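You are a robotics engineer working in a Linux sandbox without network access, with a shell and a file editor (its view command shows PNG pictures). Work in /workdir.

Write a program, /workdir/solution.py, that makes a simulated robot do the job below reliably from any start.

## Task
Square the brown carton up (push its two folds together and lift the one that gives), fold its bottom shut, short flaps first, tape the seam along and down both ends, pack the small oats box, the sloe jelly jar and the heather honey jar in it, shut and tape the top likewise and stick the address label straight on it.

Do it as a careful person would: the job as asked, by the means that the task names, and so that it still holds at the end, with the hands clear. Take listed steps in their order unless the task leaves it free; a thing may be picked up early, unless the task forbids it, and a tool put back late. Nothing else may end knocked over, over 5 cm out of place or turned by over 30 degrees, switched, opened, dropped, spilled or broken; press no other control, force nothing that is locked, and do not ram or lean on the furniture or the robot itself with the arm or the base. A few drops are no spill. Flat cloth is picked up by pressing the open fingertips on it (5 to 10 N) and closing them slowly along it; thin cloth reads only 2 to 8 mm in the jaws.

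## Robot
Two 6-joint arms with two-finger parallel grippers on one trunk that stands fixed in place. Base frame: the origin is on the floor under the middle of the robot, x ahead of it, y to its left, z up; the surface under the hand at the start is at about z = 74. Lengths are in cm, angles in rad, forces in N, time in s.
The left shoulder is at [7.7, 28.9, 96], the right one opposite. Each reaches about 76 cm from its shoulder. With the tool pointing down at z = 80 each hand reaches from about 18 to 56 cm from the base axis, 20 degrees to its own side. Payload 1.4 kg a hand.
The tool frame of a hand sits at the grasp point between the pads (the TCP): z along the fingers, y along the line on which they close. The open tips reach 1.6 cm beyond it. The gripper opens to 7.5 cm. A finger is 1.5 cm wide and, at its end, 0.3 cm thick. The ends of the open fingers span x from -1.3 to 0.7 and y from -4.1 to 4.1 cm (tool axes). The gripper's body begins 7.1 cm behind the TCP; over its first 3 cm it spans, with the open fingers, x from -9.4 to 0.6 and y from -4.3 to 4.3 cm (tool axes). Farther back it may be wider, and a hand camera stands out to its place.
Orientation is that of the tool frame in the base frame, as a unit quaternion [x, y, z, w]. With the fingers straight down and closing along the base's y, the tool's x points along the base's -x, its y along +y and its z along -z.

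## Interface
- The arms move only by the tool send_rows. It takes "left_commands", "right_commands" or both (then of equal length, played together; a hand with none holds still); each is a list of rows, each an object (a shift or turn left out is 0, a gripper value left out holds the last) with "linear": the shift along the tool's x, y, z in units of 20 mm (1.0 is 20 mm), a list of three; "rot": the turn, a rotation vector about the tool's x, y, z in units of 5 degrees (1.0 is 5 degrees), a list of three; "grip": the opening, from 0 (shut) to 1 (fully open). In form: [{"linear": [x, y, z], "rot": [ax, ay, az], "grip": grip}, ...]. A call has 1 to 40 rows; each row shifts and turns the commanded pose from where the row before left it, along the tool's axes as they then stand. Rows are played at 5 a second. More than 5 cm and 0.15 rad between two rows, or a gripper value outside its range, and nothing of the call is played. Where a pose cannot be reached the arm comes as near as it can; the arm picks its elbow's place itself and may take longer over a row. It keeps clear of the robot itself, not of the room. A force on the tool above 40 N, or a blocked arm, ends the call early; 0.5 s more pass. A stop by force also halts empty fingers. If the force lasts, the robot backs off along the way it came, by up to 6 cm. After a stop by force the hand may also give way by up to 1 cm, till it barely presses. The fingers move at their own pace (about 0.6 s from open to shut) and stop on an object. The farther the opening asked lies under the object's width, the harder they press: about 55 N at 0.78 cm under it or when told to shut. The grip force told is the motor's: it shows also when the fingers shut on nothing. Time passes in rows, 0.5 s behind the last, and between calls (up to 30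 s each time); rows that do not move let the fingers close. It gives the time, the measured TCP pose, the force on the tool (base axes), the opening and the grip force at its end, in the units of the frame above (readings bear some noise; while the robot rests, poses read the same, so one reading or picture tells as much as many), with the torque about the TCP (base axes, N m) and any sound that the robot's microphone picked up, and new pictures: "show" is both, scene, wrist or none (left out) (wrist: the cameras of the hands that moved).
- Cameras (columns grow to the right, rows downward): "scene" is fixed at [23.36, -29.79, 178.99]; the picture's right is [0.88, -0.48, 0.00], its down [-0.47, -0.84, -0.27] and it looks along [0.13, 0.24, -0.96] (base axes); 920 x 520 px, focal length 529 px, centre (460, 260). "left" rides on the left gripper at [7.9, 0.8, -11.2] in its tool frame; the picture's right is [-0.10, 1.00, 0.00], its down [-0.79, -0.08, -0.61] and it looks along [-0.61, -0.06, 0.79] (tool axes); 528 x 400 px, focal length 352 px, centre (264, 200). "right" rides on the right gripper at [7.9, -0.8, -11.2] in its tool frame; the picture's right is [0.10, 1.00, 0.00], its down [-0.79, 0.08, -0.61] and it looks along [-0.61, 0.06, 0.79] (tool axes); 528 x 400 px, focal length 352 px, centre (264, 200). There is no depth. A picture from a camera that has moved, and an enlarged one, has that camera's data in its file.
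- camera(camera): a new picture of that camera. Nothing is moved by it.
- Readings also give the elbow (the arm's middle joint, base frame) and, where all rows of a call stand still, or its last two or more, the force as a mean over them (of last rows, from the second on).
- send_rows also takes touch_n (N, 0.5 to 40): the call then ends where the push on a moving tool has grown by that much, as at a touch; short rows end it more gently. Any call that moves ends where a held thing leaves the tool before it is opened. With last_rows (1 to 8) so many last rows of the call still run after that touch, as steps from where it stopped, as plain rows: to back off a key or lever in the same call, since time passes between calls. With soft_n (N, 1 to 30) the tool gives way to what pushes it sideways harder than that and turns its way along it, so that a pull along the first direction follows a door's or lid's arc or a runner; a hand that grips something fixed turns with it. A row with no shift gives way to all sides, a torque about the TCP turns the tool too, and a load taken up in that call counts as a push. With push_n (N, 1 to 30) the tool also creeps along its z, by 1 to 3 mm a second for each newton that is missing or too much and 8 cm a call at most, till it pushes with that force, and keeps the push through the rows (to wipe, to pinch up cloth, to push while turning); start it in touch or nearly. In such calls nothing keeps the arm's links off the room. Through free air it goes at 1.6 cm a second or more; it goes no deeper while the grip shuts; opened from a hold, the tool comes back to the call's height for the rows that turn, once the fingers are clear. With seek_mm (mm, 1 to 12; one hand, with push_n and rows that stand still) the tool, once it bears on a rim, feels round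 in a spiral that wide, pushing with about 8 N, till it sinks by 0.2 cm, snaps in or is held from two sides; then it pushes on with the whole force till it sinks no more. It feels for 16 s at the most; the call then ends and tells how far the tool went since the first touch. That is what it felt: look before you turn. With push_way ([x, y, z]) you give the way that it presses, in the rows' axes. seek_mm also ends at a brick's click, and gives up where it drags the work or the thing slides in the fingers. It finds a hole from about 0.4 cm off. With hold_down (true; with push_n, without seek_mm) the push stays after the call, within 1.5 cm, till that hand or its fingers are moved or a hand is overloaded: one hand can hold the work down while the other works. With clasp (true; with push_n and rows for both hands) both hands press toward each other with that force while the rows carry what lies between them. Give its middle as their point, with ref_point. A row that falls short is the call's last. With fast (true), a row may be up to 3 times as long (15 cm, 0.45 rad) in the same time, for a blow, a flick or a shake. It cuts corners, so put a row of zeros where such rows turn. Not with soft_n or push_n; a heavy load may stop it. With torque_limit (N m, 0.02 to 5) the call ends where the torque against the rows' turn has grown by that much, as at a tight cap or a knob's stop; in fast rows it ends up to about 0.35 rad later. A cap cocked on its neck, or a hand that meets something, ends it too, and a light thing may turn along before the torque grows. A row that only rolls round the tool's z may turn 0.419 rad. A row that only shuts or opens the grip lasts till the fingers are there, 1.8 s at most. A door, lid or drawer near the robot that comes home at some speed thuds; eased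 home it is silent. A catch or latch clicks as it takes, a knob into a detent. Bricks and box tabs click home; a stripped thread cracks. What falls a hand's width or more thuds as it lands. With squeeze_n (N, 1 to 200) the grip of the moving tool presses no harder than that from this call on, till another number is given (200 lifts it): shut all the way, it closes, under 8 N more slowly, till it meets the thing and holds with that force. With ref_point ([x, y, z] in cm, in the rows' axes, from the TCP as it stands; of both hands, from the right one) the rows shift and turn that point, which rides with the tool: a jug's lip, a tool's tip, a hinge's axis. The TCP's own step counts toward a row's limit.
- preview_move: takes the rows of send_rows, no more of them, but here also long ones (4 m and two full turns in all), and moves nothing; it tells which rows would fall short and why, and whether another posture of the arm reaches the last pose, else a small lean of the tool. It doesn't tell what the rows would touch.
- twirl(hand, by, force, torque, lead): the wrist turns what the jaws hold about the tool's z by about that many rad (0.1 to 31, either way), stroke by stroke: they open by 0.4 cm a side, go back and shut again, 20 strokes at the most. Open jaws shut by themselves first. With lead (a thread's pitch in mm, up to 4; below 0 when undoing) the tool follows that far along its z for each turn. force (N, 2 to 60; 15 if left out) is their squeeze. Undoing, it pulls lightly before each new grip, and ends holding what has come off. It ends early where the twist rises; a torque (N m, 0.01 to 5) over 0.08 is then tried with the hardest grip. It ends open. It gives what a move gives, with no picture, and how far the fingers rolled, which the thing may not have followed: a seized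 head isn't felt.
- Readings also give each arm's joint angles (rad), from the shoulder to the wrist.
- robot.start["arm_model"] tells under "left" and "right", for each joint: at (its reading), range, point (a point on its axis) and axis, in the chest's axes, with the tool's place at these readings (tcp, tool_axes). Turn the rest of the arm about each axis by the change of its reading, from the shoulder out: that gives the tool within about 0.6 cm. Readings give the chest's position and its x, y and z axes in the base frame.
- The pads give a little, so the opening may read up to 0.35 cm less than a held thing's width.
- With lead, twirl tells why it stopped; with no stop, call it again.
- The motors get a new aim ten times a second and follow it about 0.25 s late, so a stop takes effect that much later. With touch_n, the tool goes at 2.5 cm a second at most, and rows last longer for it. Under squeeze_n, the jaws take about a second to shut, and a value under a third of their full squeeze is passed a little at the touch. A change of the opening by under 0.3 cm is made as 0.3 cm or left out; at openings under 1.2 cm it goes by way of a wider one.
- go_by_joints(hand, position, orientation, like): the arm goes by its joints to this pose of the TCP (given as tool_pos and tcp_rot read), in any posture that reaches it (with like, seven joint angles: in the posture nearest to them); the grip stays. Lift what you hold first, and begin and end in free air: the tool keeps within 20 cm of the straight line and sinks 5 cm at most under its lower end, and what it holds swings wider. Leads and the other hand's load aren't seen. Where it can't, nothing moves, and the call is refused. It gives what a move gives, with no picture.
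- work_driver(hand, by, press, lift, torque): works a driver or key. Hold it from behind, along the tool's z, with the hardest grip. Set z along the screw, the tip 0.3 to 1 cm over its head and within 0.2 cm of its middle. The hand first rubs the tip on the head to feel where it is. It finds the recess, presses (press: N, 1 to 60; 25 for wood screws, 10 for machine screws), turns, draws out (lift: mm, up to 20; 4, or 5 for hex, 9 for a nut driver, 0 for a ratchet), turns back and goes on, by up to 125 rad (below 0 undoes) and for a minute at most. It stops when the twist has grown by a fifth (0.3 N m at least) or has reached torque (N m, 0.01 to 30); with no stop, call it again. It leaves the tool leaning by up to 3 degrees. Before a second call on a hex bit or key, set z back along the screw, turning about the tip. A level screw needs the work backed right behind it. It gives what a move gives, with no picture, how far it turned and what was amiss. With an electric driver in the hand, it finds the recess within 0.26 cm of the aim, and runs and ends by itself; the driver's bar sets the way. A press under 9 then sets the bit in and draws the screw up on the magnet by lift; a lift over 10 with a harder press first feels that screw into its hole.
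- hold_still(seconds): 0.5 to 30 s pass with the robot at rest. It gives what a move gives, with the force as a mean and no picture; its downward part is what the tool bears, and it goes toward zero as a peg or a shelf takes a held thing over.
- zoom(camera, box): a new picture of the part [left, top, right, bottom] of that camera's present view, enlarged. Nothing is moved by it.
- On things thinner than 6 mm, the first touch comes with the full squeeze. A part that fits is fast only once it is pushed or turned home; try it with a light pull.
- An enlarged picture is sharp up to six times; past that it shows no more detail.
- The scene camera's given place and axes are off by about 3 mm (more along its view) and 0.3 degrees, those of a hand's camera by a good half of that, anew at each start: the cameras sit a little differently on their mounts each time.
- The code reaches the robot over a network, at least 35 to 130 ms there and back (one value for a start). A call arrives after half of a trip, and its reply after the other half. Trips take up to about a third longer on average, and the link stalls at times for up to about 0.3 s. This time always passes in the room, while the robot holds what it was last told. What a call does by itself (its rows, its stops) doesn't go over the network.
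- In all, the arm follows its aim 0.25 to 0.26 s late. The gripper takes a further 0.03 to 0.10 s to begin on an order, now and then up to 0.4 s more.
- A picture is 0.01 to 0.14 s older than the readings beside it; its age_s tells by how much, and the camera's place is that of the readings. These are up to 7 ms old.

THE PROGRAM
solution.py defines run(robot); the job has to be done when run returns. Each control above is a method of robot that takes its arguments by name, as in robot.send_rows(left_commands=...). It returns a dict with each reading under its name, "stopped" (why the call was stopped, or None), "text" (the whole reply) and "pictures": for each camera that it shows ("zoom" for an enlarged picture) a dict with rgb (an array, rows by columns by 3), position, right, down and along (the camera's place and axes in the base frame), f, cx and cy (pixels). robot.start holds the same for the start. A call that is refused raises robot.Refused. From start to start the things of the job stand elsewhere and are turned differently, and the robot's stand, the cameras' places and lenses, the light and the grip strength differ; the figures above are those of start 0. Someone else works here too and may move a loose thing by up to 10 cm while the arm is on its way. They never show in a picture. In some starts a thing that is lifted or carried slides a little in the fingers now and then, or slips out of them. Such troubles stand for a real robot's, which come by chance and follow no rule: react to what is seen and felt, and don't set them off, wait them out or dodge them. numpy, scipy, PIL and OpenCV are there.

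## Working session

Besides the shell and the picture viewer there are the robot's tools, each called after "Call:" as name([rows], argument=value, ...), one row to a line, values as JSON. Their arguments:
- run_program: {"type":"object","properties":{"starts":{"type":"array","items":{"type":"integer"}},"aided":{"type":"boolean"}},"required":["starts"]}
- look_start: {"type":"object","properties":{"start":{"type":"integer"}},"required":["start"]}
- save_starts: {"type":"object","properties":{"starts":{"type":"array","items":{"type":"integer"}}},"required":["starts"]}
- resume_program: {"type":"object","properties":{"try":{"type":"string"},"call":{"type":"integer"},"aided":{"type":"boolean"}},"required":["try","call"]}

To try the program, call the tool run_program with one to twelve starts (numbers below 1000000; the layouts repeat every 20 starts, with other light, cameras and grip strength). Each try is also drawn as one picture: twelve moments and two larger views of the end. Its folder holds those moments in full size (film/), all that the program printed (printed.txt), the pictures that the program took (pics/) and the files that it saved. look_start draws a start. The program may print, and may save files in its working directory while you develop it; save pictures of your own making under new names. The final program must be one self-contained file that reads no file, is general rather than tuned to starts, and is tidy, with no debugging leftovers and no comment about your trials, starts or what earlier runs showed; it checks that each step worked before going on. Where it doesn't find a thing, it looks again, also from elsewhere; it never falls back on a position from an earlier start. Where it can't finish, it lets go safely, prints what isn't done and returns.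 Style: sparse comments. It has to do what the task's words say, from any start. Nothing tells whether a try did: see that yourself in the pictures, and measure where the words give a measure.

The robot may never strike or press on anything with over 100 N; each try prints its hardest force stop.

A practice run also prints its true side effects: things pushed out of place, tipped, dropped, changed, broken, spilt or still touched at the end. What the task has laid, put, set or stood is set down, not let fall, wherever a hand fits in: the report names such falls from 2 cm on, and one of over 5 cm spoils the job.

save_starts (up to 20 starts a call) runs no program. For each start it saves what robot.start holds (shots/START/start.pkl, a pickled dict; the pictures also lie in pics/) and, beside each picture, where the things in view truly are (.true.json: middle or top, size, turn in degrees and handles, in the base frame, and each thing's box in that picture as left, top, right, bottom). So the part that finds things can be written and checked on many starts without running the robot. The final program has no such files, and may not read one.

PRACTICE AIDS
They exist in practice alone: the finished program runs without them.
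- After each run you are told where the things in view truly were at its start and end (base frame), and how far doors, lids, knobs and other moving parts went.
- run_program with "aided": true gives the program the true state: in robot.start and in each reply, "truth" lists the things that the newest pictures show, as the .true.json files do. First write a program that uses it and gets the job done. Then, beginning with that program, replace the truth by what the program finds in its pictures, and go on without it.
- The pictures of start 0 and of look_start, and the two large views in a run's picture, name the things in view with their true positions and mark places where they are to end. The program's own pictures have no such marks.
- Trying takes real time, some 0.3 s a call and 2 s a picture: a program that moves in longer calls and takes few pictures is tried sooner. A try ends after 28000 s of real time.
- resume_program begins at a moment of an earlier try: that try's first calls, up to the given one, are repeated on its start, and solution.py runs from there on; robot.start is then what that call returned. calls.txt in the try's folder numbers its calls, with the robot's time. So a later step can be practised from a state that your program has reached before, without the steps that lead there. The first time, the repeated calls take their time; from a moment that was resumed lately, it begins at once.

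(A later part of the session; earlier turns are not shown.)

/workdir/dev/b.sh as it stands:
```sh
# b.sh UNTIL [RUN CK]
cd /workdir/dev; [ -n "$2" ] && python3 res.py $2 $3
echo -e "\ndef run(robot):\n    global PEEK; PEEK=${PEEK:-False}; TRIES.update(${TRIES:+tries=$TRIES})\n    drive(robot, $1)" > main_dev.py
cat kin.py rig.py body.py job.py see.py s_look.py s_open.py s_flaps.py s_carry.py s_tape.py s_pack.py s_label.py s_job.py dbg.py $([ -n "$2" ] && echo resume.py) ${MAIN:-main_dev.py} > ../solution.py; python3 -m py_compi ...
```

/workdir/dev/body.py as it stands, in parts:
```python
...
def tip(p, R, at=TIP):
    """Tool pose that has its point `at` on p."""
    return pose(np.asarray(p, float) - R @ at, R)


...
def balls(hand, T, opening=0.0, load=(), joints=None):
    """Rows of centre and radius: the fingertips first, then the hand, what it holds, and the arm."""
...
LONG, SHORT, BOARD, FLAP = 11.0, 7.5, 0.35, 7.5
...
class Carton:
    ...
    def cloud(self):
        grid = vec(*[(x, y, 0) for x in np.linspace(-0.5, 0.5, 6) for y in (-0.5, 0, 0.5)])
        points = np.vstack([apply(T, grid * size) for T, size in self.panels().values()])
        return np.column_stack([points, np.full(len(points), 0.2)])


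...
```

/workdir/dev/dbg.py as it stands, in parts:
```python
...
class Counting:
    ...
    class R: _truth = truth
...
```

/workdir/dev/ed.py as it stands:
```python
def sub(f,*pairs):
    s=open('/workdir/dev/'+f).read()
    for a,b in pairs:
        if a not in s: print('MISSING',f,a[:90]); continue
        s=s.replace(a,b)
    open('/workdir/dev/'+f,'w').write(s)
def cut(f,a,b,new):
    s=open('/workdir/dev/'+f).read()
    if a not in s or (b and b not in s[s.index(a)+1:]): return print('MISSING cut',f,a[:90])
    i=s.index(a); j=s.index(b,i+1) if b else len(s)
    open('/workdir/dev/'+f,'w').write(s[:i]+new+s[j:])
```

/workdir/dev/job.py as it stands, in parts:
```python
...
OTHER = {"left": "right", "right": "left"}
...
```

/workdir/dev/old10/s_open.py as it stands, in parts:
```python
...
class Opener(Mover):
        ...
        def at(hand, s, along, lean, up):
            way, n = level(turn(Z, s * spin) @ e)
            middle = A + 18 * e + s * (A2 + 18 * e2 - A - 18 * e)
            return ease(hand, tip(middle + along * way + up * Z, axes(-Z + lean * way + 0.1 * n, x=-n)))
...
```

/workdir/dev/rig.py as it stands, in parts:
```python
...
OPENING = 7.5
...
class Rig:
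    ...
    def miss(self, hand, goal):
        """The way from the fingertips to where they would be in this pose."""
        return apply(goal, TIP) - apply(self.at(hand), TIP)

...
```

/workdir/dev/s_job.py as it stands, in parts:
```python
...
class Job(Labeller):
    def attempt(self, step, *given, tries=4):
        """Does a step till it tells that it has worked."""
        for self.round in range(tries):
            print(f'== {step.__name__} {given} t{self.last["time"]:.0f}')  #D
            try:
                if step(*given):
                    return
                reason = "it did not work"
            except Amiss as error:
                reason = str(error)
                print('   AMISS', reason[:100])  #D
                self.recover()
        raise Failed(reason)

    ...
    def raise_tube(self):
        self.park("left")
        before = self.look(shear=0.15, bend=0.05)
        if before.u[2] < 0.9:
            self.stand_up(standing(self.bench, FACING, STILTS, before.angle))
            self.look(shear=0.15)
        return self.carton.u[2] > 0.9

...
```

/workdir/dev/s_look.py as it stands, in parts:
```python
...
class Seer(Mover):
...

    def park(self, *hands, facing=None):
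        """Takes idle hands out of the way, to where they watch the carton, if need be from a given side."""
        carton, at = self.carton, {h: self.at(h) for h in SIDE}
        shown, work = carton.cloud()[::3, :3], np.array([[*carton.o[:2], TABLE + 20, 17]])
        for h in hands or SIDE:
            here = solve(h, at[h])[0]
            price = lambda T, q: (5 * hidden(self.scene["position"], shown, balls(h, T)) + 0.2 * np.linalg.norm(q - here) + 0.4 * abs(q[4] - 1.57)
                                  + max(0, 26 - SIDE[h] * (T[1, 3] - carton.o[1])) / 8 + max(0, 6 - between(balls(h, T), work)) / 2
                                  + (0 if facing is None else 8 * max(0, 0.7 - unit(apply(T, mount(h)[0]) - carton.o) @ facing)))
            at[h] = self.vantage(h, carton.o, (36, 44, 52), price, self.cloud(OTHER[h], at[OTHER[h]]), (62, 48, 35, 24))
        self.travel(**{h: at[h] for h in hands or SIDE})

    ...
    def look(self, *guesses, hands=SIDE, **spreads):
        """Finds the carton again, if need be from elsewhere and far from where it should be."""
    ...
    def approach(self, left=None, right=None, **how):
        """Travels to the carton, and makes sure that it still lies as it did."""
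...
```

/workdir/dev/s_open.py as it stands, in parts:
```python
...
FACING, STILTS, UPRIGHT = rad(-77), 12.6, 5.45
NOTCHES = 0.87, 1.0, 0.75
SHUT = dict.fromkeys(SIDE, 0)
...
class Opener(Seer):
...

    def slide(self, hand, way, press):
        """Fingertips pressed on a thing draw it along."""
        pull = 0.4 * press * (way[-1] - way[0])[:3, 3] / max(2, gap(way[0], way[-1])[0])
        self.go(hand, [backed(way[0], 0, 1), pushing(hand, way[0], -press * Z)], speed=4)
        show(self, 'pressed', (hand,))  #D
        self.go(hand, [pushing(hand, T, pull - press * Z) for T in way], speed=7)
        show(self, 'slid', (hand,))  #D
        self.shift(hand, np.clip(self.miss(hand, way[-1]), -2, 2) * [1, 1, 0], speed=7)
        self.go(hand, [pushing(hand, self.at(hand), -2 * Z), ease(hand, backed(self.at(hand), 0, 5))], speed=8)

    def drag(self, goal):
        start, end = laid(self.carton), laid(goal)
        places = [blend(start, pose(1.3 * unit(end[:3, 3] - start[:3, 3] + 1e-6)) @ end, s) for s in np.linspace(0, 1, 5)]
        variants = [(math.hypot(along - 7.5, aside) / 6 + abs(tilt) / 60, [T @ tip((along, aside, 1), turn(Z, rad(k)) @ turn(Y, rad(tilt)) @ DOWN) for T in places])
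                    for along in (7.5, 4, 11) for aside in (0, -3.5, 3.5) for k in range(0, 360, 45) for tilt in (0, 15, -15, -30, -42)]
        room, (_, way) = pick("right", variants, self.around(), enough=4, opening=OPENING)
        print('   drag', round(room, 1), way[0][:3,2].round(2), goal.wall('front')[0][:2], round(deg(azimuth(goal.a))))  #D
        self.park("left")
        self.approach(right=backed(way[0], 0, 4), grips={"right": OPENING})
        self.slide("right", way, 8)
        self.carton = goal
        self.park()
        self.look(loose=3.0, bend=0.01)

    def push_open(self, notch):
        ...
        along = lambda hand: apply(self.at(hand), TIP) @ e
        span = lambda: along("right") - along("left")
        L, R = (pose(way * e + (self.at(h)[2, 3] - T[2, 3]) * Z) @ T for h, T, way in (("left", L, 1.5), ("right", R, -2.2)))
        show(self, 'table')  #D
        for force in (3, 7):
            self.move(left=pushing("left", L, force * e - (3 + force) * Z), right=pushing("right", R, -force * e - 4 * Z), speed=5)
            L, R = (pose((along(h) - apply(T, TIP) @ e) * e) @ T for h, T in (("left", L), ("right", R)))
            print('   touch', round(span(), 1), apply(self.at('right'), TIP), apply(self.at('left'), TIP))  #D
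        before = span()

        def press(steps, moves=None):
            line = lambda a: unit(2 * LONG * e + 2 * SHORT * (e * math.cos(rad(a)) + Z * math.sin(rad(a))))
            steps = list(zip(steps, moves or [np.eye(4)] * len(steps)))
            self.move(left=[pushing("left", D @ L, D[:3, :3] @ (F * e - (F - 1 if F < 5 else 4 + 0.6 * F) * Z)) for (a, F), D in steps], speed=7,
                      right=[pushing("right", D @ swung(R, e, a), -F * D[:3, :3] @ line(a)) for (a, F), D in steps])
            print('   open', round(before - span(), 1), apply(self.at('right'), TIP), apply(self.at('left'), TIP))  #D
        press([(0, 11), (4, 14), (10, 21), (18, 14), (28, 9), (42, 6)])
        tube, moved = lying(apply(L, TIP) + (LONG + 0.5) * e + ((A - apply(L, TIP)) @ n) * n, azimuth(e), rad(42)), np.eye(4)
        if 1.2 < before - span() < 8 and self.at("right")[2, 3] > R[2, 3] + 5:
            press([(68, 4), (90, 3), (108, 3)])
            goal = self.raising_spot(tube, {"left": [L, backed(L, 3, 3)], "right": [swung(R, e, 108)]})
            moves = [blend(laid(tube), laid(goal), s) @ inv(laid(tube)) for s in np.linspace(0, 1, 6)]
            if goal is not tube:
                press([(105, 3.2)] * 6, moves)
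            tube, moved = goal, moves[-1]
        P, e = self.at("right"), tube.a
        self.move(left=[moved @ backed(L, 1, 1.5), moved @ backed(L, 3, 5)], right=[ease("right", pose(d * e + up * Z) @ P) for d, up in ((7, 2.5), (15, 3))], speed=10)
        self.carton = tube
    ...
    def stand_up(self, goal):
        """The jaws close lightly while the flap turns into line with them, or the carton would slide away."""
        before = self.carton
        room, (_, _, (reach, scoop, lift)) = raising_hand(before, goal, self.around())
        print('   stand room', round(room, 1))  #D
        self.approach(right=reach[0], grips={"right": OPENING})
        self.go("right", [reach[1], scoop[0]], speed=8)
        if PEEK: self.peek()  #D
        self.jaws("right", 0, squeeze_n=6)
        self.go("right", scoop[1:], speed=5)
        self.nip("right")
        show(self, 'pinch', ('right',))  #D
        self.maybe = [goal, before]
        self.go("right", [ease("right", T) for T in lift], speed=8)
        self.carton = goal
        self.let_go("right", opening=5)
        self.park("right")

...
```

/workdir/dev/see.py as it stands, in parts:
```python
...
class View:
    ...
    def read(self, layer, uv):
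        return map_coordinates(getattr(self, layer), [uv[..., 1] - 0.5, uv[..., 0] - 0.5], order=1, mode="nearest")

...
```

View /workdir/pics/z.jpg

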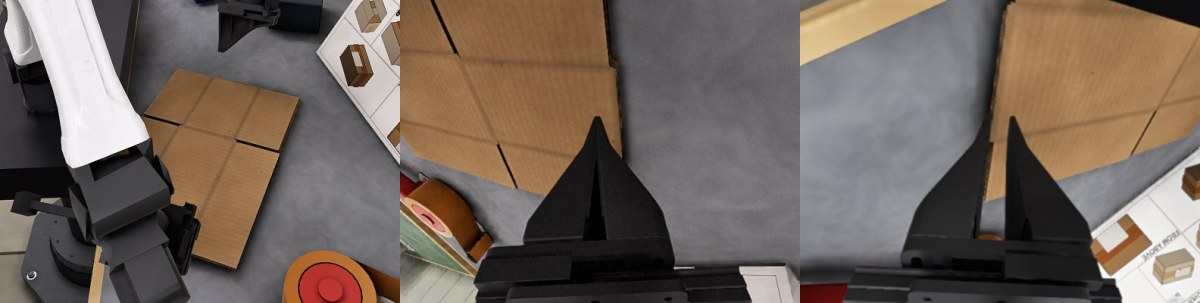

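```bash
cd /workdir/dev; cat > p1.py <<'EOF'
exec(open('ed.py').read())
sub('s_open.py',("NOTCHES = 0.87, 1.0, 0.75","NOTCHES = 0.87, 0.73, 1.02, 0.62, 0.8, 1.15"),
("""        before = span()

""","""        before, low = span(), self.at("right")[2, 3]

"""),
("""        if 1.2 < before - span() < 8 and self.at("right")[2, 3] > R[2, 3] + 5:
""","""        rise = self.at("right")[2, 3] - low
        if rise > 4.5 and math.hypot(2 * SHORT - before + span(), rise) > 13.2:
"""),
("""        self.approach(right=reach[0], grips={"right": OPENING})
""","""        self.park("left", clear=np.vstack([goal.cloud(), *(balls("right", T) for T in reach + lift)]))
        self.approach(right=reach[0], grips={"right": OPENING})
"""))
sub('s_look.py',("def park(self, *hands, facing=None):","def park(self, *hands, facing=None, clear=np.zeros((0, 4))):"),
("price, self.cloud(OTHER[h], at[OTHER[h]]), (62, 48, 35, 24))","price, np.vstack([self.cloud(OTHER[h], at[OTHER[h]]), clear]), (62, 48, 35, 24))"))
sub('s_job.py',("""        self.park("left")
        before = self.look(shear=0.15, bend=0.05)""","""        before = self.look(shear=0.15, bend=0.05)"""),
("def attempt(self, step, *given, tries=4):","def attempt(self, step, *given, tries=6):"))
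EOF
python3 p1.py; N=50 W=200 ./l.sh 125_start72 "ck 1"; cat s_pack.py s_carry.py
```

```text
-- ck 1 call 23 real 88
== prepare () t53
 look#19 slr [0.78] d0.13 o[ 53.4 -20.7 74.6] yaw-58 th2 err[-0.1 1.2] 0 th-1 flaps 0 0 0 -0 / 0 0 0 -0
 sites [ 42. -13.] [42. -9.] 33.5 41.5
 place 0.3 [ 43. -12.5] -81 False
 move sloe [41.1 7.92 -0. ] [38.5 30. 0. ]
 take sloe 2.0
 found sloe k0 0.70 true[41.1 7. 77.1] yaw58.0 tilt0 err[-0.2 1.4] -0
 [68.1] gripped | l [40.5 8.6 79. ] e[ 0.2 -0.1 0.4] r0.9 F[-1 0 0] w5.13
 in hand sloe [-0.35 0.01 -0.02] [ 0. 0.2 -0. ] 0.73
 found sloe k0 0.66 true[38.3 28.8 77.1] yaw88.0 tilt0 err[-0.3 1.2] -0
 fetch [58.82 5.26 1.72] 1.2120195319145095 0.1 [[-0.33, -0.33, 0.88], [-0.71, 0.71, 0.0], [-0.62, -0.62, -0.47]]
 ! stop 88.2 stopped in row 14 (left hand): the arm was blocked (hand on something outside); the commanded pose is now the []
 AMISS stopped in row 14 (left hand): the arm was blocked (hand on something outside); the commanded pose i
== prepare () t96
 look#27 slr [0.78] d0.08 o[ 53.4 -20.7 74.6] yaw-58 th2 err[-0.1 1. ] 0 th-1 flaps 0 0 0 -0 / 0 0 0 -0
 found oats k0 0.65 true[70.6 4.6 75.8] yaw-79.0 tilt0 err[-0.1 0.8] -0
 found sloe k0 0.70 true[38.3 28.8 77.1] yaw88.0 tilt0 err[0.1 0.8] -0
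 found honey k0 0.70 true[41.6 19. 77.1] yaw121.0 tilt0 err[0.1 0.8] 0
 sites [ 42. -13.] [42. -9.] 33.5 41.5
 place 0.3 [ 43. -12.5] -81 False
 fetch [58.53 5.37 1.76] 1.1806608340200997 0.3 [[-0.49, -0.04, 0.87], [-0.34, 0.93, -0.15], [-0.8, -0.37, -0.47]]
 [106.7] pressed | l [72.5 5.6 78.3] e[ 3.4 -1.4 7.6] r10.9 F[-5 1 8] w0.00
 [109.6] slid | l [58.7 5.9 74.9] e[ 2.5 -1.1 3.6] r7.4 F[ 3 -1 2] w0.00
 found oats k0 0.58 true[70.6 4.6 75.8] yaw-79.0 tilt0 err[-0.5 0.9] 1
== prepare () t112
 look#35 sr [0.82] d0.07 o[ 53.4 -20.7 74.6] yaw-58 th2 err[-0. 1.] 0 th-1 flaps 0 0 0 -0 / 0 0 0 -0
 found oats k0 0.57 true[70.6 4.6 75.8] yaw-79.0 tilt0 err[-0.5 0.9] 0
 found sloe k0 0.72 true[38.3 28.8 77.1] yaw88.0 tilt0 err[0.1 0.8] -0
 found honey k0 0.66 true[41.6 19. 77.1] yaw121.0 tilt0 err[0. 0.8] 0
 sites [ 42. -13.] [42. -9.] 33.5 41.5
 place 0.3 [ 43. -12.5] -81 False
 fetch [58.11 5.49 1.77] 0.974100501106708 1.2 [[0.34, 0.53, 0.78], [0.94, -0.19, -0.28], [-0.0, 0.83, -0.56]]
 [124.8] pressed | l [71.8 6.2 78. ] e[ 2.7 -1.2 7.1] r9.4 F[-3 1 7] w0.00
 [127.6] slid | l [60.5 6.4 77.9] e[ 4.2 -1.2 6.5] r12.1 F[6 0 6] w0.00
 ! stop 128.9 stopped in row 1 (left hand): the arm was blocked (hand on something outside); the commanded pose is now the m []
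 AMISS stopped in row 1 (left hand): the arm was blocked (hand on something outside); the commanded pose is
FAILED stopped in row 1 (left hand): the arm was blocked (hand on something outside); the commanded pose is now the measured one


# ---------------------------------------------------------------- packing

BERTHS = {"oats": (1.5, 4.2), "sloe": (6.6, -3.4), "honey": (-0.4, -3.4)}
FLOOR = -4.5


def stowing(carton, name, blocks):
    """For the best holds that get the thing to its berth: the cost, and the berth with the lean that keeps the hand off the flaps."""
    (a, b), found = BERTHS[name], []
    for tilt in (0, -8, -16, -24, -32):
        variants, hold = [], holding(name, tilt)
        for lean in (6, 9, 12, 15, 18):
            berth = carton.T @ pose((a, b, FLOOR + GOODS[name][1] / 2 * math.sin(rad(lean))), turn(X, math.copysign(rad(lean), b)))
            variants.append((lean / 60, [berth @ pose(d * Z) @ hold for d in (0, 3, 6)], berth))
        room, (cost, _, berth) = pick("left", variants, blocks + carton.blocks(), opening=5.0)
        found.append((abs(tilt) / 90 + cost + 1 - room, hold, berth))
    return [f for f in found if f[0] < min(f[0] for f in found) + 0.4]


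def any_hold(name):
    return [(abs(tilt) / 40 + abs(roll) / 10, holding(name, tilt, roll)) for tilt in (0, -16, 16, -32, 30, -45) for roll in (0, 8, -8, 15, -15)]


class Packer(Turner):
    def in_way(self, name, x, swept, carton):
        """By how much a thing at x lacks room: from the carton's way, or for the hand that is to pack it."""
        lack = 1.5 - clearance(swept, [block(*part) for part in lay(x, LOOKS[name][3])])
        if lack > 0:
            return lack
        holds = [(cost, hold) for cost, hold, _ in self.holds[name]]
        return 1.0 - self.grasp("left", name, x, holds, self.around(name) + carton.blocks())[0]

    def fetch(self, name, cramped):
        """Draws a box that lies too far off to where the hand has more room to take it, if there is such a place."""
        x, blocks = self.places[name], self.around(name) + self.carton.blocks()
        ways = []
        for far, k in itertools.product(np.arange(6, 19, 1.5), np.radians(np.arange(140, 221, 10))):
            places = [x + s * far * heading(k) for s in np.linspace(0, 1, 4)]
            room = min(clearance(np.column_stack([apply(on_table(p), OATS[:, :3]), OATS[:, 3]]), blocks) for p in places[1:])
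            if room > 0:
                ways.append((min(room, self.grasp("left", name, places[-1], any_hold(name), blocks)[0]) - far / 30, places))
        room, places = max(ways, key=lambda way: way[0], default=(cramped, None))
        if room < cramped + 0.7:
            return False
        out = unit(places[0] - places[-1])
        hook = out * (1.2 + min(GOODS[name][:2] / 2 / np.abs(turn(Z, -x[2]) @ out + 1e-6)[:2])) + (TABLE + GOODS[name][2] - 0.3) * Z
        variants = [(tilt / 30 + abs(roll) / 100, [tip(p * [1, 1, 0] + hook, turn(Z, rad(yaw)) @ turn(Y, -rad(tilt)) @ DOWN @ turn(Z, rad(roll))) for p in places])
                    for yaw in range(-60, 31, 10) for tilt in (40, 50, 56, 62, 68) for roll in (0, 25, -25, 45, -45, 90, -90)]
        room, (_, way) = pick("left", variants, blocks)
        print('   fetch', places[-1], max(w[0] for w in ways), round(room, 1), way[0][:3,:3].round(2).tolist())  #D
        self.travel(left=ease("left", backed(way[0], 0, 3)), grips=SHUT)
        self.settle("left", ease("left", backed(way[0], 0, 3)), tries=1)
        self.slide("left", way, 6.5)
        self.find(name, "left", places[-1])
        return True

    def make_room(self, flat):
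        """Sets goods aside that are in the way of the work, or where they could not be packed from."""
        carton = standing(self.dock, FACING, UPRIGHT).but(left=-0.5, right=-0.5)
        self.holds = {name: stowing(carton, name, self.fixed()) for name in GOODS}
        swept = [flat.but(blend(self.carton.T, flat.T, s)).cloud() for s in (0.3, 0.65, 1)] if flat is not self.carton else []
        swept += [balls("left", opening_hands(flat, self.fixed(), self.edge)[1])[:-LINKS]]
        swept += [vec((*p, TABLE + 4, 15)) for p in (self.bench, self.dock, (self.bench + flat.wall("front")[0][:2]) / 2)]
        swept = np.vstack(swept)
        for name in sorted(GOODS, key=lambda name: -self.places[name][1]):
            x = self.places[name]
            if self.in_way(name, x, swept, carton) <= 0:
                continue
            places = [vec(*p) for p in itertools.product(np.arange(max(22, self.edge + 5), 62, 2.5), np.arange(5, self.end - 4, 2.5))]
            room, _, hold = self.grasp("left", name, x, any_hold(name), self.around(name) + self.carton.blocks())
            if room < -0.3 and name == "oats" and self.fetch(name, room):
                return False
            for p in sorted(places, key=lambda p: math.dist(p, x[:2]) + math.dist(p, (34, 24))):
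                if clearance(vec((*p, TABLE + 3, 7.0)), self.around(name) + self.carton.blocks()) < 0:
                    continue
                turns = [vec(*p, k) for k in np.radians(np.arange(-180, 180, 20))]
                room, (_, _, goal) = pick("left", [(abs(solve("left", on_table(t) @ hold)[0][5]), [on_table(t) @ hold], t) for t in turns], self.around(name), opening=OPENING)
                if room > 1 and self.in_way(name, goal, swept, carton) <= 0:
                    print('   move', name, x, goal)  #D
                    self.take("left", name, [(0, hold)])
                    self.put("left", goal)
                    break
            else: print('   ! no place for', name)  #D
        return True

    def stow(self, name):
        options = stowing(self.carton, name, self.around(name))
        self.take("left", name, [(cost, hold) for cost, hold, _ in options])
        cost, hold, berth = next(o for o in options if o[1] is self.held["left"][1])
        berth = inv(self.carton.T) @ berth
        down = lambda shift, hold: [ease("left", self.carton.T @ pose(shift) @ berth @ pose(d * Z) @ hold, inv(hold)[:3, 3]) for d in (18.5, 14, 10, 7, 3, 0)]
        self.travel(left=down(0 * Z, hold)[0])
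        print('   stow', name, round(cost, 1))  #D
        for a, b in ((0, 0), (-0.8, 0.6), (0.8, 0.6), (-1.5, -0.6)):
            hold = self.check_hold("left")
            self.look(hands=["right"], loose=1.0, bend=0.02)
            way = down(vec(a, b * np.sign(berth[1, 3]), 0), hold)
            self.go("left", [self.bearing("left", W) for W in way[:4]], speed=8)
            for now, then in zip(way[3:], way[4:]):
                self.settle("left", now, tries=1)
                self.go("left", then @ inv(now) @ self.aim["left"], speed=5)
            self.shift("left", -0.7 * Z, speed=4)
            short = self.at("left")[2, 3] - way[-1][2, 3]
            print('   short of the floor', round(short, 2), self.miss('left', way[-1]))  #D
            if PEEK: self.peek()  #D
            if short < 1.0:
                self.go("left", self.at("left"), grip=self.width("left") + 1.3, rest=2)
                self.unload("left")
                return self.go("left", way[-2:0:-1], speed=10)
            self.go("left", [self.bearing("left", W) for W in way[-2::-1]], speed=10)
        raise Amiss(f"the {name} does not go down into the carton")


# ---------------------------------------------------------------- carrying things

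GOODS = {"oats": vec(9, 5, 3.6), "sloe": vec(5.2, 5.2, 6.2), "honey": vec(5.2, 5.2, 6.2)}
ROLLER, WHEEL, WEIGHT = vec(22.9, -3.35, 2.9), 1.25, vec(11, 1, 2.9)
GRIP = pose((4.5, 0, 2.0), axes(vec(math.sin(rad(18)), 0, -math.cos(rad(18))), x=X))
GUN = vec((-4.5, 0, 2.9, 1.7), (-1.5, 0, 2.9, 1.7), (12.8, 2.6, 2.9, 3.0),
          *[(12.8 + 3.3 * math.cos(a), 2.6 + 3.3 * math.sin(a), w, 2.1) for a in np.radians(np.arange(0, 360, 45)) for w in (1.7, 4.1)],
          *[(u, v, w, 1.3) for u, v in ((23.2, -3.35), (20.5, -1.5), (18, -2.5)) for w in (1.2, 4.6)])
OATS, POT = vec(*[(x, y, 1.8, 2.0) for x in (-2.9, 0, 2.9) for y in (-0.8, 0.8)]), vec((0, 0, 2.2, 2.7), (0, 0, 4.0, 2.7))
# The balls that a thing fills, its width in the jaws, the squeeze, its weight and where that acts.
LOADS = {"oats": (OATS, 5.0, 15, 1.5, 1.8 * Z), "sloe": (POT, 4.9, 25, 1.5, 3 * Z), "honey": (POT, 4.9, 25, 1.5, 3 * Z), "gun": (GUN, 2.4, 200, 5.0, WEIGHT)}


def holding(name, tilt, roll=0):
    """The tool's pose in the frame of one of the goods."""
    return tip((0, 0, GOODS[name][2] - 2.3), turn(X, rad(roll)) @ turn(Y, rad(tilt)) @ DOWN, vec(-0.5, 0, 1.4))


def turns_of(name):
    return [pose(R=turn(Z, rad(k))) for k in {"oats": (0, 180), "gun": (0,)}.get(name, range(0, 360, 15))]


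class Carrier(Folder):
    def grasp(self, hand, name, x, holds, blocks):
        """Of (cost, hold) pairs, the best for the thing at x: its room, its turn about the thing and the hold."""
        variants = []
        for (cost, hold), spin in itertools.product(holds, turns_of(name)):
            T = on_table(x) @ spin @ hold
            variants.append((cost + abs(solve(hand, T)[0][5]) / 4, [T, backed(T, 3.5, 1.5)], spin, hold))
        room, (_, _, spin, hold) = pick(hand, variants, blocks, opening=OPENING if name in GOODS else 6.0)
        return room, spin, hold

    def bear(self, hand, name, hold):
        cloud, _, _, weight, centre = LOADS[name]
        self.held[hand] = name, hold
        self.load[hand], self.weight[hand] = np.column_stack([apply(inv(hold), cloud[:, :3]), cloud[:, 3]]), [(weight * Z, apply(inv(hold), centre))]

    def unload(self, hand):
        self.held[hand], self.load[hand], self.weight[hand] = None, (), ()

    def take(self, hand, name, holds, true_hold=None):
        """Picks a thing up. A `true_hold` is what the shutting jaws turn it to."""
        _, width, squeeze, _, _ = LOADS[name]
        for _ in range(4):
            before = self.places[name]
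            room, spin, hold = self.grasp(hand, name, before, holds, self.around(name) + self.carton.blocks())
            print('   take', name, round(room, 1))  #D
            self.travel(**{hand: ease(hand, backed(on_table(before) @ spin @ hold, 4, 3))}, grips={hand: OPENING})
            self.find(name, hand)
            x = self.places[name]
            x[2] = before[2] + (wrap(x[2] - before[2], math.pi if name == "oats" else 2 * math.pi) if len(turns_of(name)) < 3 else 0)
            if math.dist(x[:2], before[:2]) < 2 and abs(x[2] - before[2]) < 0.2:
                break
        else:
            raise Amiss(f"the {name} does not lie still")
        T = on_table(x) @ spin @ hold
        self.go(hand, ease(hand, backed(T, 3.5, 1.5)), speed=10)
        self.settle(hand, ease(hand, backed(T, 3.5, 1.5)), tries=1)
        self.go(hand, pose(T[:3, 3] - backed(T, 3.2, 1.3)[:3, 3]) @ self.aim[hand], speed=8)
        self.settle(hand, T)
        self.jaws(hand, 0, squeeze_n=squeeze)
        show(self, 'gripped', (hand,))  #D
        if abs(self.width(hand) - width) > 0.8:
            raise Amiss(f"the {name} is not in the jaws")
        self.taken = self.at(hand)
        self.bear(hand, name, hold if true_hold is None else true_hold)
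        del self.things[name], self.places[name]
        self.go(hand, [self.bearing(hand, T), self.bearing(hand, ease(hand, backed(T, 0, 5)))], speed=8)

    def check_hold(self, hand):
        """Sees how the thing sits in the jaws now."""
        name, hold = self.held[hand]
        layer, parts = LOOKS[name][:2]
        views, tool = [self.view(hand)], self.at(hand)
        if name == "gun":
            layer, parts = "brown", HANDLE + disc((12.8, 2.6, 2.9), 10.7, 4.8) + slab(ROLLER, (2.4, 2.4, 4.8))
            views += self.views_of(apply(tool @ inv(hold), ROLLER), 36, [OTHER[hand]])
        slid = lambda x: pose(x[:3], Rotation.from_rotvec(x[3:]).as_matrix()) @ inv(hold)
        x, doubt, share = fit(views, lambda x: [(tool @ slid(x) @ frame, size) for frame, size in parts], np.zeros(6),
                              (1.3, 0.25, 0.8, 0.025, 0.12 if name == "gun" else 0.08, 0.025), layer, (2.5, 2, 1.2, 0.7, 0.4))
        print('   in hand', name, x[:3], np.degrees(x[3:]).round(1), round(share, 2))  #D
        if share > 0.25:
            self.bear(hand, name, inv(slid(x)))
        return self.held[hand][1]

    def put(self, hand, x):
        """Sets what the hand holds down on the table."""
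        name, hold = self.held[hand]
        self.travel(**{hand: ease(hand, backed(on_table(x) @ hold, 0, 7))})
        T = ease(hand, on_table(x) @ self.check_hold(hand))
        self.go(hand, self.bearing(hand, backed(T, 0, 1.5)), speed=7)
        self.settle(hand, backed(T, 0, 1.5), tries=1)
        self.shift(hand, -1.8 * Z, speed=4)
        self.go(hand, backed(T, 0, -0.3), speed=4)
        self.jaws(hand, min(OPENING, self.width(hand) + 3))
        self.unload(hand)
        self.note(name, vec(*x))
        self.go(hand, ease(hand, backed(T, 4, 3)), speed=10)
        self.find(name, hand)
```

```bash
cd /workdir/dev; cat > p1.py <<'EOF'
exec(open('ed.py').read())
sub('s_pack.py',("""(tilt / 30 + abs(roll) / 100, [tip(""","""(tilt / 30, [tip("""),
("for roll in (0, 25, -25, 45, -45, 90, -90)]","for roll in (90, -90)]"),
("""self.slide("left", way, 6.5)""","""self.slide("left", way, 5.5)"""))
sub('s_open.py',("def slide(self, hand, way, press):","def slide(self, hand, way, press, mend=0.0):"),
("np.clip(self.miss(hand, way[-1]), -2, 2)","np.clip(self.miss(hand, way[-1]), -mend, mend)"),
("""self.slide("right", way, 8)""","""self.slide("right", way, 8, mend=2.0)"""))
EOF
python3 p1.py; TRIES=4 ./b.sh 5
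```

```text
built
```

Call:
run_program(starts=[61,64,67,71,72], aided=true)

```text
start 61: the program ran to its end; ended at 172 s after 111 calls; force stops 0; side effects: none; picture: runs/132_start61/film.png
truly, at the start (base frame, cm): brown carton middle [40.1, -21.4, 74.2], turned -64.0 degrees; small oats box middle [34.3, -2.8, 75.8], turned 89.0 degrees; brown carton inside top [36.1, -23.3, 81.8], turned -64.0 degrees; sloe jelly jar middle [27.0, 19.0, 77.1], turned 145.0 degrees; heather honey jar middle [26.5, 9.5, 77.1], turned -51.0 degrees; address label middle [44.1, 1.3, 81.5], turned -84.0 degrees; label feeder middle [46.7, 1.6, 77.7], turned -84.0 degrees; brown carton left bottom flap middle [30.9, -21.9, 74.8], turned to 0.0 degrees (shut 90.0, open 0.0); brown carton front bottom flap middle [32.1, -25.3, 74.2], turned to 0.0 degrees (shut 90.0, open 0.0); brown carton left wall middle [38.5, -18.2, 74.8], turned to 2.0 degrees (shut 90.0, open 0.0); brown carton left top flap middle [46.2, -14.6, 74.8], turned to 0.0 degrees (shut 90.0, open 0.0); brown carton front top flap middle [48.1, -17.6, 74.2], turned to 0.0 degrees (shut 90.0, open 0.0); brown carton back bottom flap middle [38.6, -38.8, 75.1], turned to 0.0 degrees (shut 90.0, open 0.0); brown carton back wall middle [46.6, -34.9, 75.1], turned to 178.0 degrees (shut 90.0, open 0.0); brown carton right bottom flap middle [40.4, -41.8, 74.4], turned to -0.0 degrees (shut 90.0, open 0.0); brown carton right wall middle [48.1, -38.1, 74.4], turned to 2.0 degrees (shut 90.0, open 0.0)
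truly, at the end (base frame, cm): brown carton middle [29.0, -21.4, 86.6], turned -76.0 degrees; small oats box middle [36.6, 14.3, 75.8], turned -160.0 degrees; brown carton inside top [36.4, -19.6, 91.1], turned -76.0 degrees; sloe jelly jar middle [27.0, 19.0, 77.1], turned 145.0 degrees; heather honey jar middle [26.5, 9.5, 77.1], turned -51.0 degrees; address label middle [44.1, 1.3, 81.5], turned -84.0 degrees; brown carton front bottom flap middle [29.0, -21.4, 95.5], turned to -0.6 degrees (shut 90.0, open 0.0); brown carton right bottom flap middle [39.1, -30.6, 95.1], turned to -0.0 degrees (shut 90.0, open 0.0); brown carton right wall middle [39.2, -30.6, 86.6], turned to 89.0 degrees (shut 90.0, open 0.0); brown carton left bottom flap middle [33.8, -8.9, 95.1], turned to 0.5 degrees (shut 90.0, open 0.0); brown carton back bottom flap middle [43.9, -18.0, 95.5], turned to 0.8 degrees (shut 90.0, open 0.0); brown carton front top flap middle [29.0, -21.4, 77.8], turned to 0.3 degrees (shut 90.0, open 0.0); brown carton left wall middle [33.8, -8.9, 86.6], turned to 89.0 degrees (shut 90.0, open 0.0); brown carton back wall middle [44.0, -18.0, 86.6], turned to 91.0 degrees (shut 90.0, open 0.0); brown carton right top flap middle [39.1, -30.5, 78.2], turned to 0.6 degrees (shut 90.0, open 0.0); brown carton left top flap middle [33.8, -8.8, 78.2], turned to -1.3 degrees (shut 90.0, open 0.0)
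truly, parts that move: brown carton left bottom flap turns from 90 (shut) to 0 (open) degrees: 0 at the start, 0 to 11 on the way, 0.5 at the end; brown carton front bottom flap turns from 90 (shut) to 0 (open) degrees: 0 at the start, -1.3 to 1 on the way, -0.6 at the end; brown carton left wall turns from 90 (shut) to 0 (open) degrees: 2 at the start, 2 to 135 on the way, 89 at the end; brown carton left top flap turns from 90 (shut) to 0 (open) degrees: 0 at the start, -1.4 to 0 on the way, -1.3 at the end; brown carton front top flap turns from 90 (shut) to 0 (open) degrees: 0 at the start, 0 to 2 on the way, 0.3 at the end; brown carton back bottom flap turns from 90 (shut) to 0 (open) degrees: 0 at the start, -9.5 to 8.6 on the way, 0.8 at the end; brown carton back wall turns from 90 (shut) to 0 (open) degrees: 178 at the start, 45 to 178 on the way, 91 at the end; brown carton right bottom flap turns from 90 (shut) to 0 (open) degrees: -0 at the start, -4.5 to 3 on the way, -0 at the end
reached 5

start 64: the program ran to its end; ended at 284 s after 201 calls; force stops 0; side effects: none; picture: runs/132_start64/film.png
truly, at the start (base frame, cm): brown carton middle [38.0, -22.9, 74.2], turned -79.0 degrees; small oats box middle [22.5, 12.3, 75.8], turned -65.0 degrees; brown carton inside top [33.6, -23.7, 81.8], turned -79.0 degrees; sloe jelly jar middle [34.3, 1.7, 77.1], turned 156.0 degrees; heather honey jar middle [20.8, -5.6, 77.1], turned -68.0 degrees; address label middle [48.3, 9.3, 81.5], turned -104.0 degrees; brown carton front bottom flap middle [29.3, -24.5, 74.2], turned to 0.0 degrees (shut 90.0, open 0.0); brown carton left bottom flap middle [29.0, -21.0, 74.8], turned to 0.0 degrees (shut 90.0, open 0.0); brown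 carton left wall middle [37.3, -19.4, 74.8], turned to 2.0 degrees (shut 90.0, open 0.0); brown carton back bottom flap middle [32.1, -39.3, 75.1], turned to 0.0 degrees (shut 90.0, open 0.0); brown carton back wall middle [40.8, -37.6, 75.1], turned to 178.0 degrees (shut 90.0, open 0.0); brown carton right bottom flap middle [33.1, -42.6, 74.4], turned to -0.0 degrees (shut 90.0, open 0.0); brown carton right wall middle [41.5, -41.1, 74.4], turned to 2.0 degrees (shut 90.0, open 0.0); brown carton left top flap middle [45.7, -17.8, 74.8], turned to 0.0 degrees (shut 90.0, open 0.0); brown carton front top flap middle [46.7, -21.2, 74.2], turned to 0.0 degrees (shut 90.0, open 0.0); brown carton back top flap middle [49.5, -35.9, 75.1], turned to 0.0 degrees (shut 90.0, open 0.0)
truly, at the end (base frame, cm): brown carton middle [30.7, -15.7, 86.6], turned -75.0 degrees; small oats box middle [32.1, 19.3, 75.8], turned 19.0 degrees; sloe jelly jar middle [42.0, 26.7, 77.1], turned -158.0 degrees; heather honey jar middle [24.8, 26.6, 77.1], turned -68.0 degrees; brown carton front bottom flap middle [30.7, -15.8, 95.5], turned to -0.6 degrees (shut 90.0, open 0.0); brown carton right bottom flap middle [41.0, -24.7, 95.1], turned to 0.8 degrees (shut 90.0, open 0.0); brown carton left bottom flap middle [35.3, -3.0, 95.1], turned to -0.7 degrees (shut 90.0, open 0.0); brown carton right wall middle [41.0, -24.7, 86.6], turned to 89.3 degrees (shut 90.0, open 0.0); brown carton left wall middle [35.3, -3.1, 86.6], turned to 89.3 degrees (shut 90.0, open 0.0); brown carton back bottom flap middle [45.6, -12.0, 95.5], turned to 0.8 degrees (shut 90.0, open 0.0); brown carton front top flap middle [30.7, -15.7, 77.8], turned to 0.4 degrees (shut 90.0, open 0.0); brown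 carton right top flap middle [41.0, -24.6, 78.2], turned to 1.2 degrees (shut 90.0, open 0.0); brown carton back wall middle [45.6, -12.0, 86.6], turned to 90.7 degrees (shut 90.0, open 0.0); brown carton left top flap middle [35.3, -3.0, 78.2], turned to -1.4 degrees (shut 90.0, open 0.0); brown carton back top flap middle [45.5, -12.1, 77.8], turned to 1.8 degrees (shut 90.0, open 0.0); label feeder middle [50.8, 8.7, 77.7], turned -104.0 degrees
truly, parts that move: brown carton front bottom flap turns from 90 (shut) to 0 (open) degrees: 0 at the start, -1.1 to 5.9 on the way, -0.6 at the end; brown carton left bottom flap turns from 90 (shut) to 0 (open) degrees: 0 at the start, -4.5 to 0.1 on the way, -0.7 at the end; brown carton left wall turns from 90 (shut) to 0 (open) degrees: 2 at the start, 2 to 135 on the way, 89.3 at the end; brown carton back bottom flap turns from 90 (shut) to 0 (open) degrees: 0 at the start, -9.3 to 9.3 on the way, 0.8 at the end; brown carton back wall turns from 90 (shut) to 0 (open) degrees: 178 at the start, 45 to 178 on the way, 90.7 at the end; brown carton right bottom flap turns from 90 (shut) to 0 (open) degrees: -0 at the start, -4.4 to 3.5 on the way, 0.8 at the end; brown carton right wall turns from 90 (shut) to 0 (open) degrees: 2 at the start, 2 to 135 on the way, 89.3 at the end; brown carton left top flap turns from 90 (shut) to 0 (open) degrees: 0 at the start, -1.4 to 2 on the way, -1.4 at the end
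reached 5

start 67: the program ran to its end; ended at 192 s after 132 calls; force stops 0; side effects: none; picture: runs/132_start67/film.png
truly, at the start (base frame, cm): brown carton middle [38.3, -16.7, 74.2], turned -110.0 degrees; small oats box middle [46.3, 27.3, 75.8], turned 80.0 degrees; brown carton inside top [34.1, -15.2, 81.8], turned -110.0 degrees; sloe jelly jar middle [28.2, 15.1, 77.1], turned -118.0 degrees; heather honey jar middle [23.0, 27.1, 77.1], turned 69.0 degrees; address label middle [45.1, 9.6, 81.5], turned -124.0 degrees; label feeder middle [47.3, 8.1, 77.7], turned -124.0 degrees; brown carton left bottom flap middle [31.5, -10.5, 74.8], turned to 0.0 degrees (shut 90.0, open 0.0); brown carton front bottom flap middle [29.9, -13.7, 74.2], turned to 0.0 degrees (shut 90.0, open 0.0); brown carton left wall middle [39.5, -13.4, 74.8], turned to 2.0 degrees (shut 90.0, open 0.0); brown carton back bottom flap middle [24.8, -27.8, 75.1], turned to 0.0 degrees (shut 90.0, open 0.0); brown carton back wall middle [33.2, -30.8, 75.1], turned to 178.0 degrees (shut 90.0, open 0.0); brown carton left top flap middle [47.5, -16.3, 74.8], turned to 0.0 degrees (shut 90.0, open 0.0); brown carton front top flap middle [46.6, -19.7, 74.2], turned to 0.0 degrees (shut 90.0, open 0.0); brown carton back top flap middle [41.6, -33.8, 75.1], turned to 0.0 degrees (shut 90.0, open 0.0)
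truly, at the end (base frame, cm): brown carton middle [30.0, -15.4, 86.6], turned -77.0 degrees; small oats box middle [46.3, 27.3, 75.8], turned 80.0 degrees; brown carton inside top [37.5, -13.6, 91.1], turned -77.0 degrees; sloe jelly jar middle [28.2, 15.1, 77.1], turned -118.0 degrees; heather honey jar middle [31.1, 24.7, 77.1], turned 49.0 degrees; address label middle [45.1, 9.6, 81.5], turned -124.0 degrees; brown carton front bottom flap middle [30.0, -15.4, 95.5], turned to -0.3 degrees (shut 90.0, open 0.0); brown carton right bottom flap middle [40.1, -24.5, 95.1], turned to 0.1 degrees (shut 90.0, open 0.0); brown carton left bottom flap middle [34.9, -2.6, 95.1], turned to -1.1 degrees (shut 90.0, open 0.0); brown carton right wall middle [40.1, -24.5, 86.6], turned to 89.9 degrees (shut 90.0, open 0.0); brown carton left wall middle [34.9, -2.7, 86.6], turned to 89.9 degrees (shut 90.0, open 0.0); brown carton back bottom flap middle [44.9, -11.8, 95.5], turned to 0.8 degrees (shut 90.0, open 0.0); brown carton front top flap middle [30.0, -15.4, 77.8], turned to 0.1 degrees (shut 90.0, open 0.0); brown carton right top flap middle [40.1, -24.5, 78.2], turned to 0.1 degrees (shut 90.0, open 0.0); brown carton back wall middle [45.0, -11.8, 86.6], turned to 90.1 degrees (shut 90.0, open 0.0); brown carton left top flap middle [34.9, -2.8, 78.2], turned to 1.6 degrees (shut 90.0, open 0.0)
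truly, parts that move: brown carton left bottom flap turns from 90 (shut) to 0 (open) degrees: 0 at the start, -1.5 to 0 on the way, -1.1 at the end; brown carton front bottom flap turns from 90 (shut) to 0 (open) degrees: 0 at the start, -0.4 to 2.7 on the way, -0.3 at the end; brown carton left wall turns from 90 (shut) to 0 (open) degrees: 2 at the start, 2 to 135 on the way, 89.9 at the end; brown carton back bottom flap turns from 90 (shut) to 0 (open) degrees: 0 at the start, -7.6 to 8.9 on the way, 0.8 at the end; brown carton back wall turns from 90 (shut) to 0 (open) degrees: 178 at the start, 45 to 178 on the way, 90.1 at the end; brown carton left top flap turns from 90 (shut) to 0 (open) degrees: 0 at the start, 0 to 8.9 on the way, 1.6 at the end; brown carton front top flap turns from 90 (shut) to 0 (open) degrees: 0 at the start, 0 to 1.4 on the way, 0.1 at the end; brown carton back top flap turns from 90 (shut) to 0 (open) degrees: 0 at the start, -2.3 to 0.7 on the way, 0.7 at the end
reached 5

start 71: the program ran to its end; ended at 207 s after 143 calls; force stops 0; side effects: none; picture: runs/132_start71/film.png
truly, at the start (base frame, cm): brown carton middle [34.8, -8.5, 74.2], turned -86.0 degrees; small oats box middle [41.6, 27.5, 75.8], turned 144.0 degrees; brown carton inside top [30.3, -8.9, 81.8], turned -86.0 degrees; sloe jelly jar middle [34.0, 12.8, 77.1], turned -140.0 degrees; heather honey jar middle [44.4, 17.5, 77.1], turned 138.0 degrees; address label middle [56.8, 24.7, 81.5], turned -103.0 degrees; brown carton left wall middle [34.5, -5.0, 74.8], turned to 2.0 degrees (shut 90.0, open 0.0); brown carton front bottom flap middle [25.9, -9.2, 74.2], turned to 0.0 degrees (shut 90.0, open 0.0); brown carton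 left bottom flap middle [26.1, -5.7, 74.8], turned to 0.0 degrees (shut 90.0, open 0.0); brown carton back wall middle [35.9, -23.5, 75.1], turned to 178.0 degrees (shut 90.0, open 0.0); brown carton back bottom flap middle [27.1, -24.2, 75.1], turned to 0.0 degrees (shut 90.0, open 0.0); brown carton left top flap middle [43.0, -4.4, 74.8], turned to 0.0 degrees (shut 90.0, open 0.0); brown carton front top flap middle [43.7, -7.9, 74.2], turned to 0.0 degrees (shut 90.0, open 0.0); brown carton back top flap middle [44.8, -22.8, 75.1], turned to 0.0 degrees (shut 90.0, open 0.0); label feeder middle [59.4, 24.1, 77.7], turned -103.0 degrees; red tape gun middle [43.7, -40.9, 76.9], turned 12.0 degrees
truly, at the end (base frame, cm): brown carton middle [30.8, -15.3, 86.6], turned -76.0 degrees; small oats box middle [41.6, 27.5, 75.8], turned 144.0 degrees; brown carton inside top [38.3, -13.5, 91.1], turned -76.0 degrees; sloe jelly jar middle [28.7, 31.7, 77.1], turned -110.0 degrees; heather honey jar middle [28.6, 21.8, 77.1], turned 178.0 degrees; address label middle [56.8, 24.7, 81.5], turned -103.0 degrees; brown carton front bottom flap middle [30.8, -15.3, 95.5], turned to -0.8 degrees (shut 90.0, open 0.0); brown carton right bottom flap middle [41.0, -24.4, 95.1], turned to 0.8 degrees (shut 90.0, open 0.0); brown carton left bottom flap middle [35.6, -2.7, 95.1], turned to 0.0 degrees (shut 90.0, open 0.0); brown carton right wall middle [41.1, -24.4, 86.6], turned to 88.8 degrees (shut 90.0, open 0.0); brown carton left wall middle [35.6, -2.7, 86.6], turned to 88.8 degrees (shut 90.0, open 0.0); brown carton back bottom flap middle [45.8, -11.9, 95.5], turned to 0.8 degrees (shut 90.0, open 0.0); brown carton front top flap middle [30.8, -15.3, 77.8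], turned to 0.1 degrees (shut 90.0, open 0.0); brown carton right top flap middle [41.0, -24.4, 78.2], turned to 0.6 degrees (shut 90.0, open 0.0); brown carton back wall middle [45.8, -11.9, 86.6], turned to 91.2 degrees (shut 90.0, open 0.0); brown carton left top flap middle [35.6, -2.7, 78.2], turned to -1.1 degrees (shut 90.0, open 0.0)
truly, parts that move: brown carton left wall turns from 90 (shut) to 0 (open) degrees: 2 at the start, 2 to 135 on the way, 88.8 at the end; brown carton front bottom flap turns from 90 (shut) to 0 (open) degrees: 0 at the start, -2 to 0.6 on the way, -0.8 at the end; brown carton left bottom flap turns from 90 (shut) to 0 (open) degrees: 0 at the start, 0 to 0 on the way, 0 at the end; brown carton back wall turns from 90 (shut) to 0 (open) degrees: 178 at the start, 45 to 178 on the way, 91.2 at the end; brown carton back bottom flap turns from 90 (shut) to 0 (open) degrees: 0 at the start, -8.2 to 9.6 on the way, 0.8 at the end; brown carton left top flap turns from 90 (shut) to 0 (open) degrees: 0 at the start, -1.1 to 5.1 on the way, -1.1 at the end; brown carton front top flap turns from 90 (shut) to 0 (open) degrees: 0 at the start, 0 to 2.4 on the way, 0.1 at the end; brown carton back top flap turns from 90 (shut) to 0 (open) degrees: 0 at the start, -1.3 to 0.4 on the way, -0.3 at the end
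reached 5

start 72: the program ran to its end; ended at 252 s after 168 calls; force stops 0; side effects: none; picture: runs/132_start72/film.png
truly, at the start (base frame, cm): brown carton middle [49.4, -14.4, 74.2], turned -58.0 degrees; small oats box middle [70.7, 4.4, 75.8], turned -80.0 degrees; brown carton inside top [45.6, -16.7, 81.8], turned -58.0 degrees; sloe jelly jar middle [41.1, 7.0, 77.1], turned 58.0 degrees; heather honey jar middle [41.6, 19.0, 77.1], turned 121.0 degrees; address label middle [55.5, 17.2, 81.5], turned -78.0 degrees; brown carton left bottom flap middle [40.4, -15.9, 74.8], turned to 0.0 degrees (shut 90.0, open 0.0); brown carton front bottom flap middle [41.9, -19.0, 74.2], turned to 0.0 degrees (shut 90.0, open 0.0); brown carton left wall middle [47.6, -11.4, 74.8], turned to 2.0 degrees (shut 90.0, open 0.0); brown carton back bottom flap middle [49.8, -31.8, 75.1], turned to 0.0 degrees (shut 90.0, open 0.0); brown carton left top flap middle [54.8, -6.9, 74.8], turned to 0.0 degrees (shut 90.0, open 0.0); brown carton back wall middle [57.3, -27.1, 75.1], turned to 178.0 degrees (shut 90.0, open 0.0); brown carton front top flap middle [57.0, -9.7, 74.2], turned to 0.0 degrees (shut 90.0, open 0.0); brown carton back top flap middle [64.9, -22.4, 75.1], turned to 0.0 degrees (shut 90.0, open 0.0)
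truly, at the end (base frame, cm): brown carton middle [34.5, -16.1, 86.6], turned -76.0 degrees; small oats box middle [48.0, 28.4, 78.5], turned 164.0 degrees; brown carton inside top [42.0, -14.2, 91.1], turned -76.0 degrees; sloe jelly jar middle [38.3, 28.9, 77.1], turned 88.0 degrees; heather honey jar middle [41.6, 19.0, 77.1], turned 121.0 degrees; address label middle [55.5, 17.2, 81.5], turned -78.0 degrees; brown carton front bottom flap middle [34.5, -16.1, 95.5], turned to 0.1 degrees (shut 90.0, open 0.0); brown carton right bottom flap middle [44.7, -25.0, 95.1], turned to 0.2 degrees (shut 90.0, open 0.0); brown carton left bottom flap middle [39.2, -3.3, 95.1], turned to -0.0 degrees (shut 90.0, open 0.0); brown carton right wall middle [44.7, -25.0, 86.6], turned to 90.1 degrees (shut 90.0, open 0.0); brown carton left wall middle [39.2, -3.3, 86.6], turned to 90.1 degrees (shut 90.0, open 0.0); brown carton back bottom flap middle [49.4, -12.3, 95.5], turned to 0.7 degrees (shut 90.0, open 0.0); brown carton right top flap middle [44.7, -25.0, 78.2], turned to 0.5 degrees (shut 90.0, open 0.0); brown carton front top flap middle [34.5, -16.1, 77.8], turned to 0.4 degrees (shut 90.0, open 0.0); brown carton back wall middle [49.4, -12.3, 86.6], turned to 89.9 degrees (shut 90.0, open 0.0); brown carton left top flap middle [39.2, -3.2, 78.2], turned to -1.4 degrees (shut 90.0, open 0.0)
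truly, parts that move: brown carton left bottom flap turns from 90 (shut) to 0 (open) degrees: 0 at the start, 0 to 0 on the way, -0 at the end; brown carton front bottom flap turns from 90 (shut) to 0 (open) degrees: 0 at the start, -1 to 1.3 on the way, 0.1 at the end; brown carton left wall turns from 90 (shut) to 0 (open) degrees: 2 at the start, 2 to 135 on the way, 90.1 at the end; brown carton back bottom flap turns from 90 (shut) to 0 (open) degrees: 0 at the start, -7.2 to 9.4 on the way, 0.7 at the end; brown carton left top flap turns from 90 (shut) to 0 (open) degrees: 0 at the start, -1.4 to 0 on the way, -1.4 at the end; brown carton back wall turns from 90 (shut) to 0 (open) degrees: 178 at the start, 45 to 178 on the way, 89.9 at the end; brown carton front top flap turns from 90 (shut) to 0 (open) degrees: 0 at the start, 0 to 2.6 on the way, 0.4 at the end; brown carton back top flap turns from 90 (shut) to 0 (open) degrees: 0 at the start, 0 to 1.7 on the way, 1.6 at the end
reached 5
```

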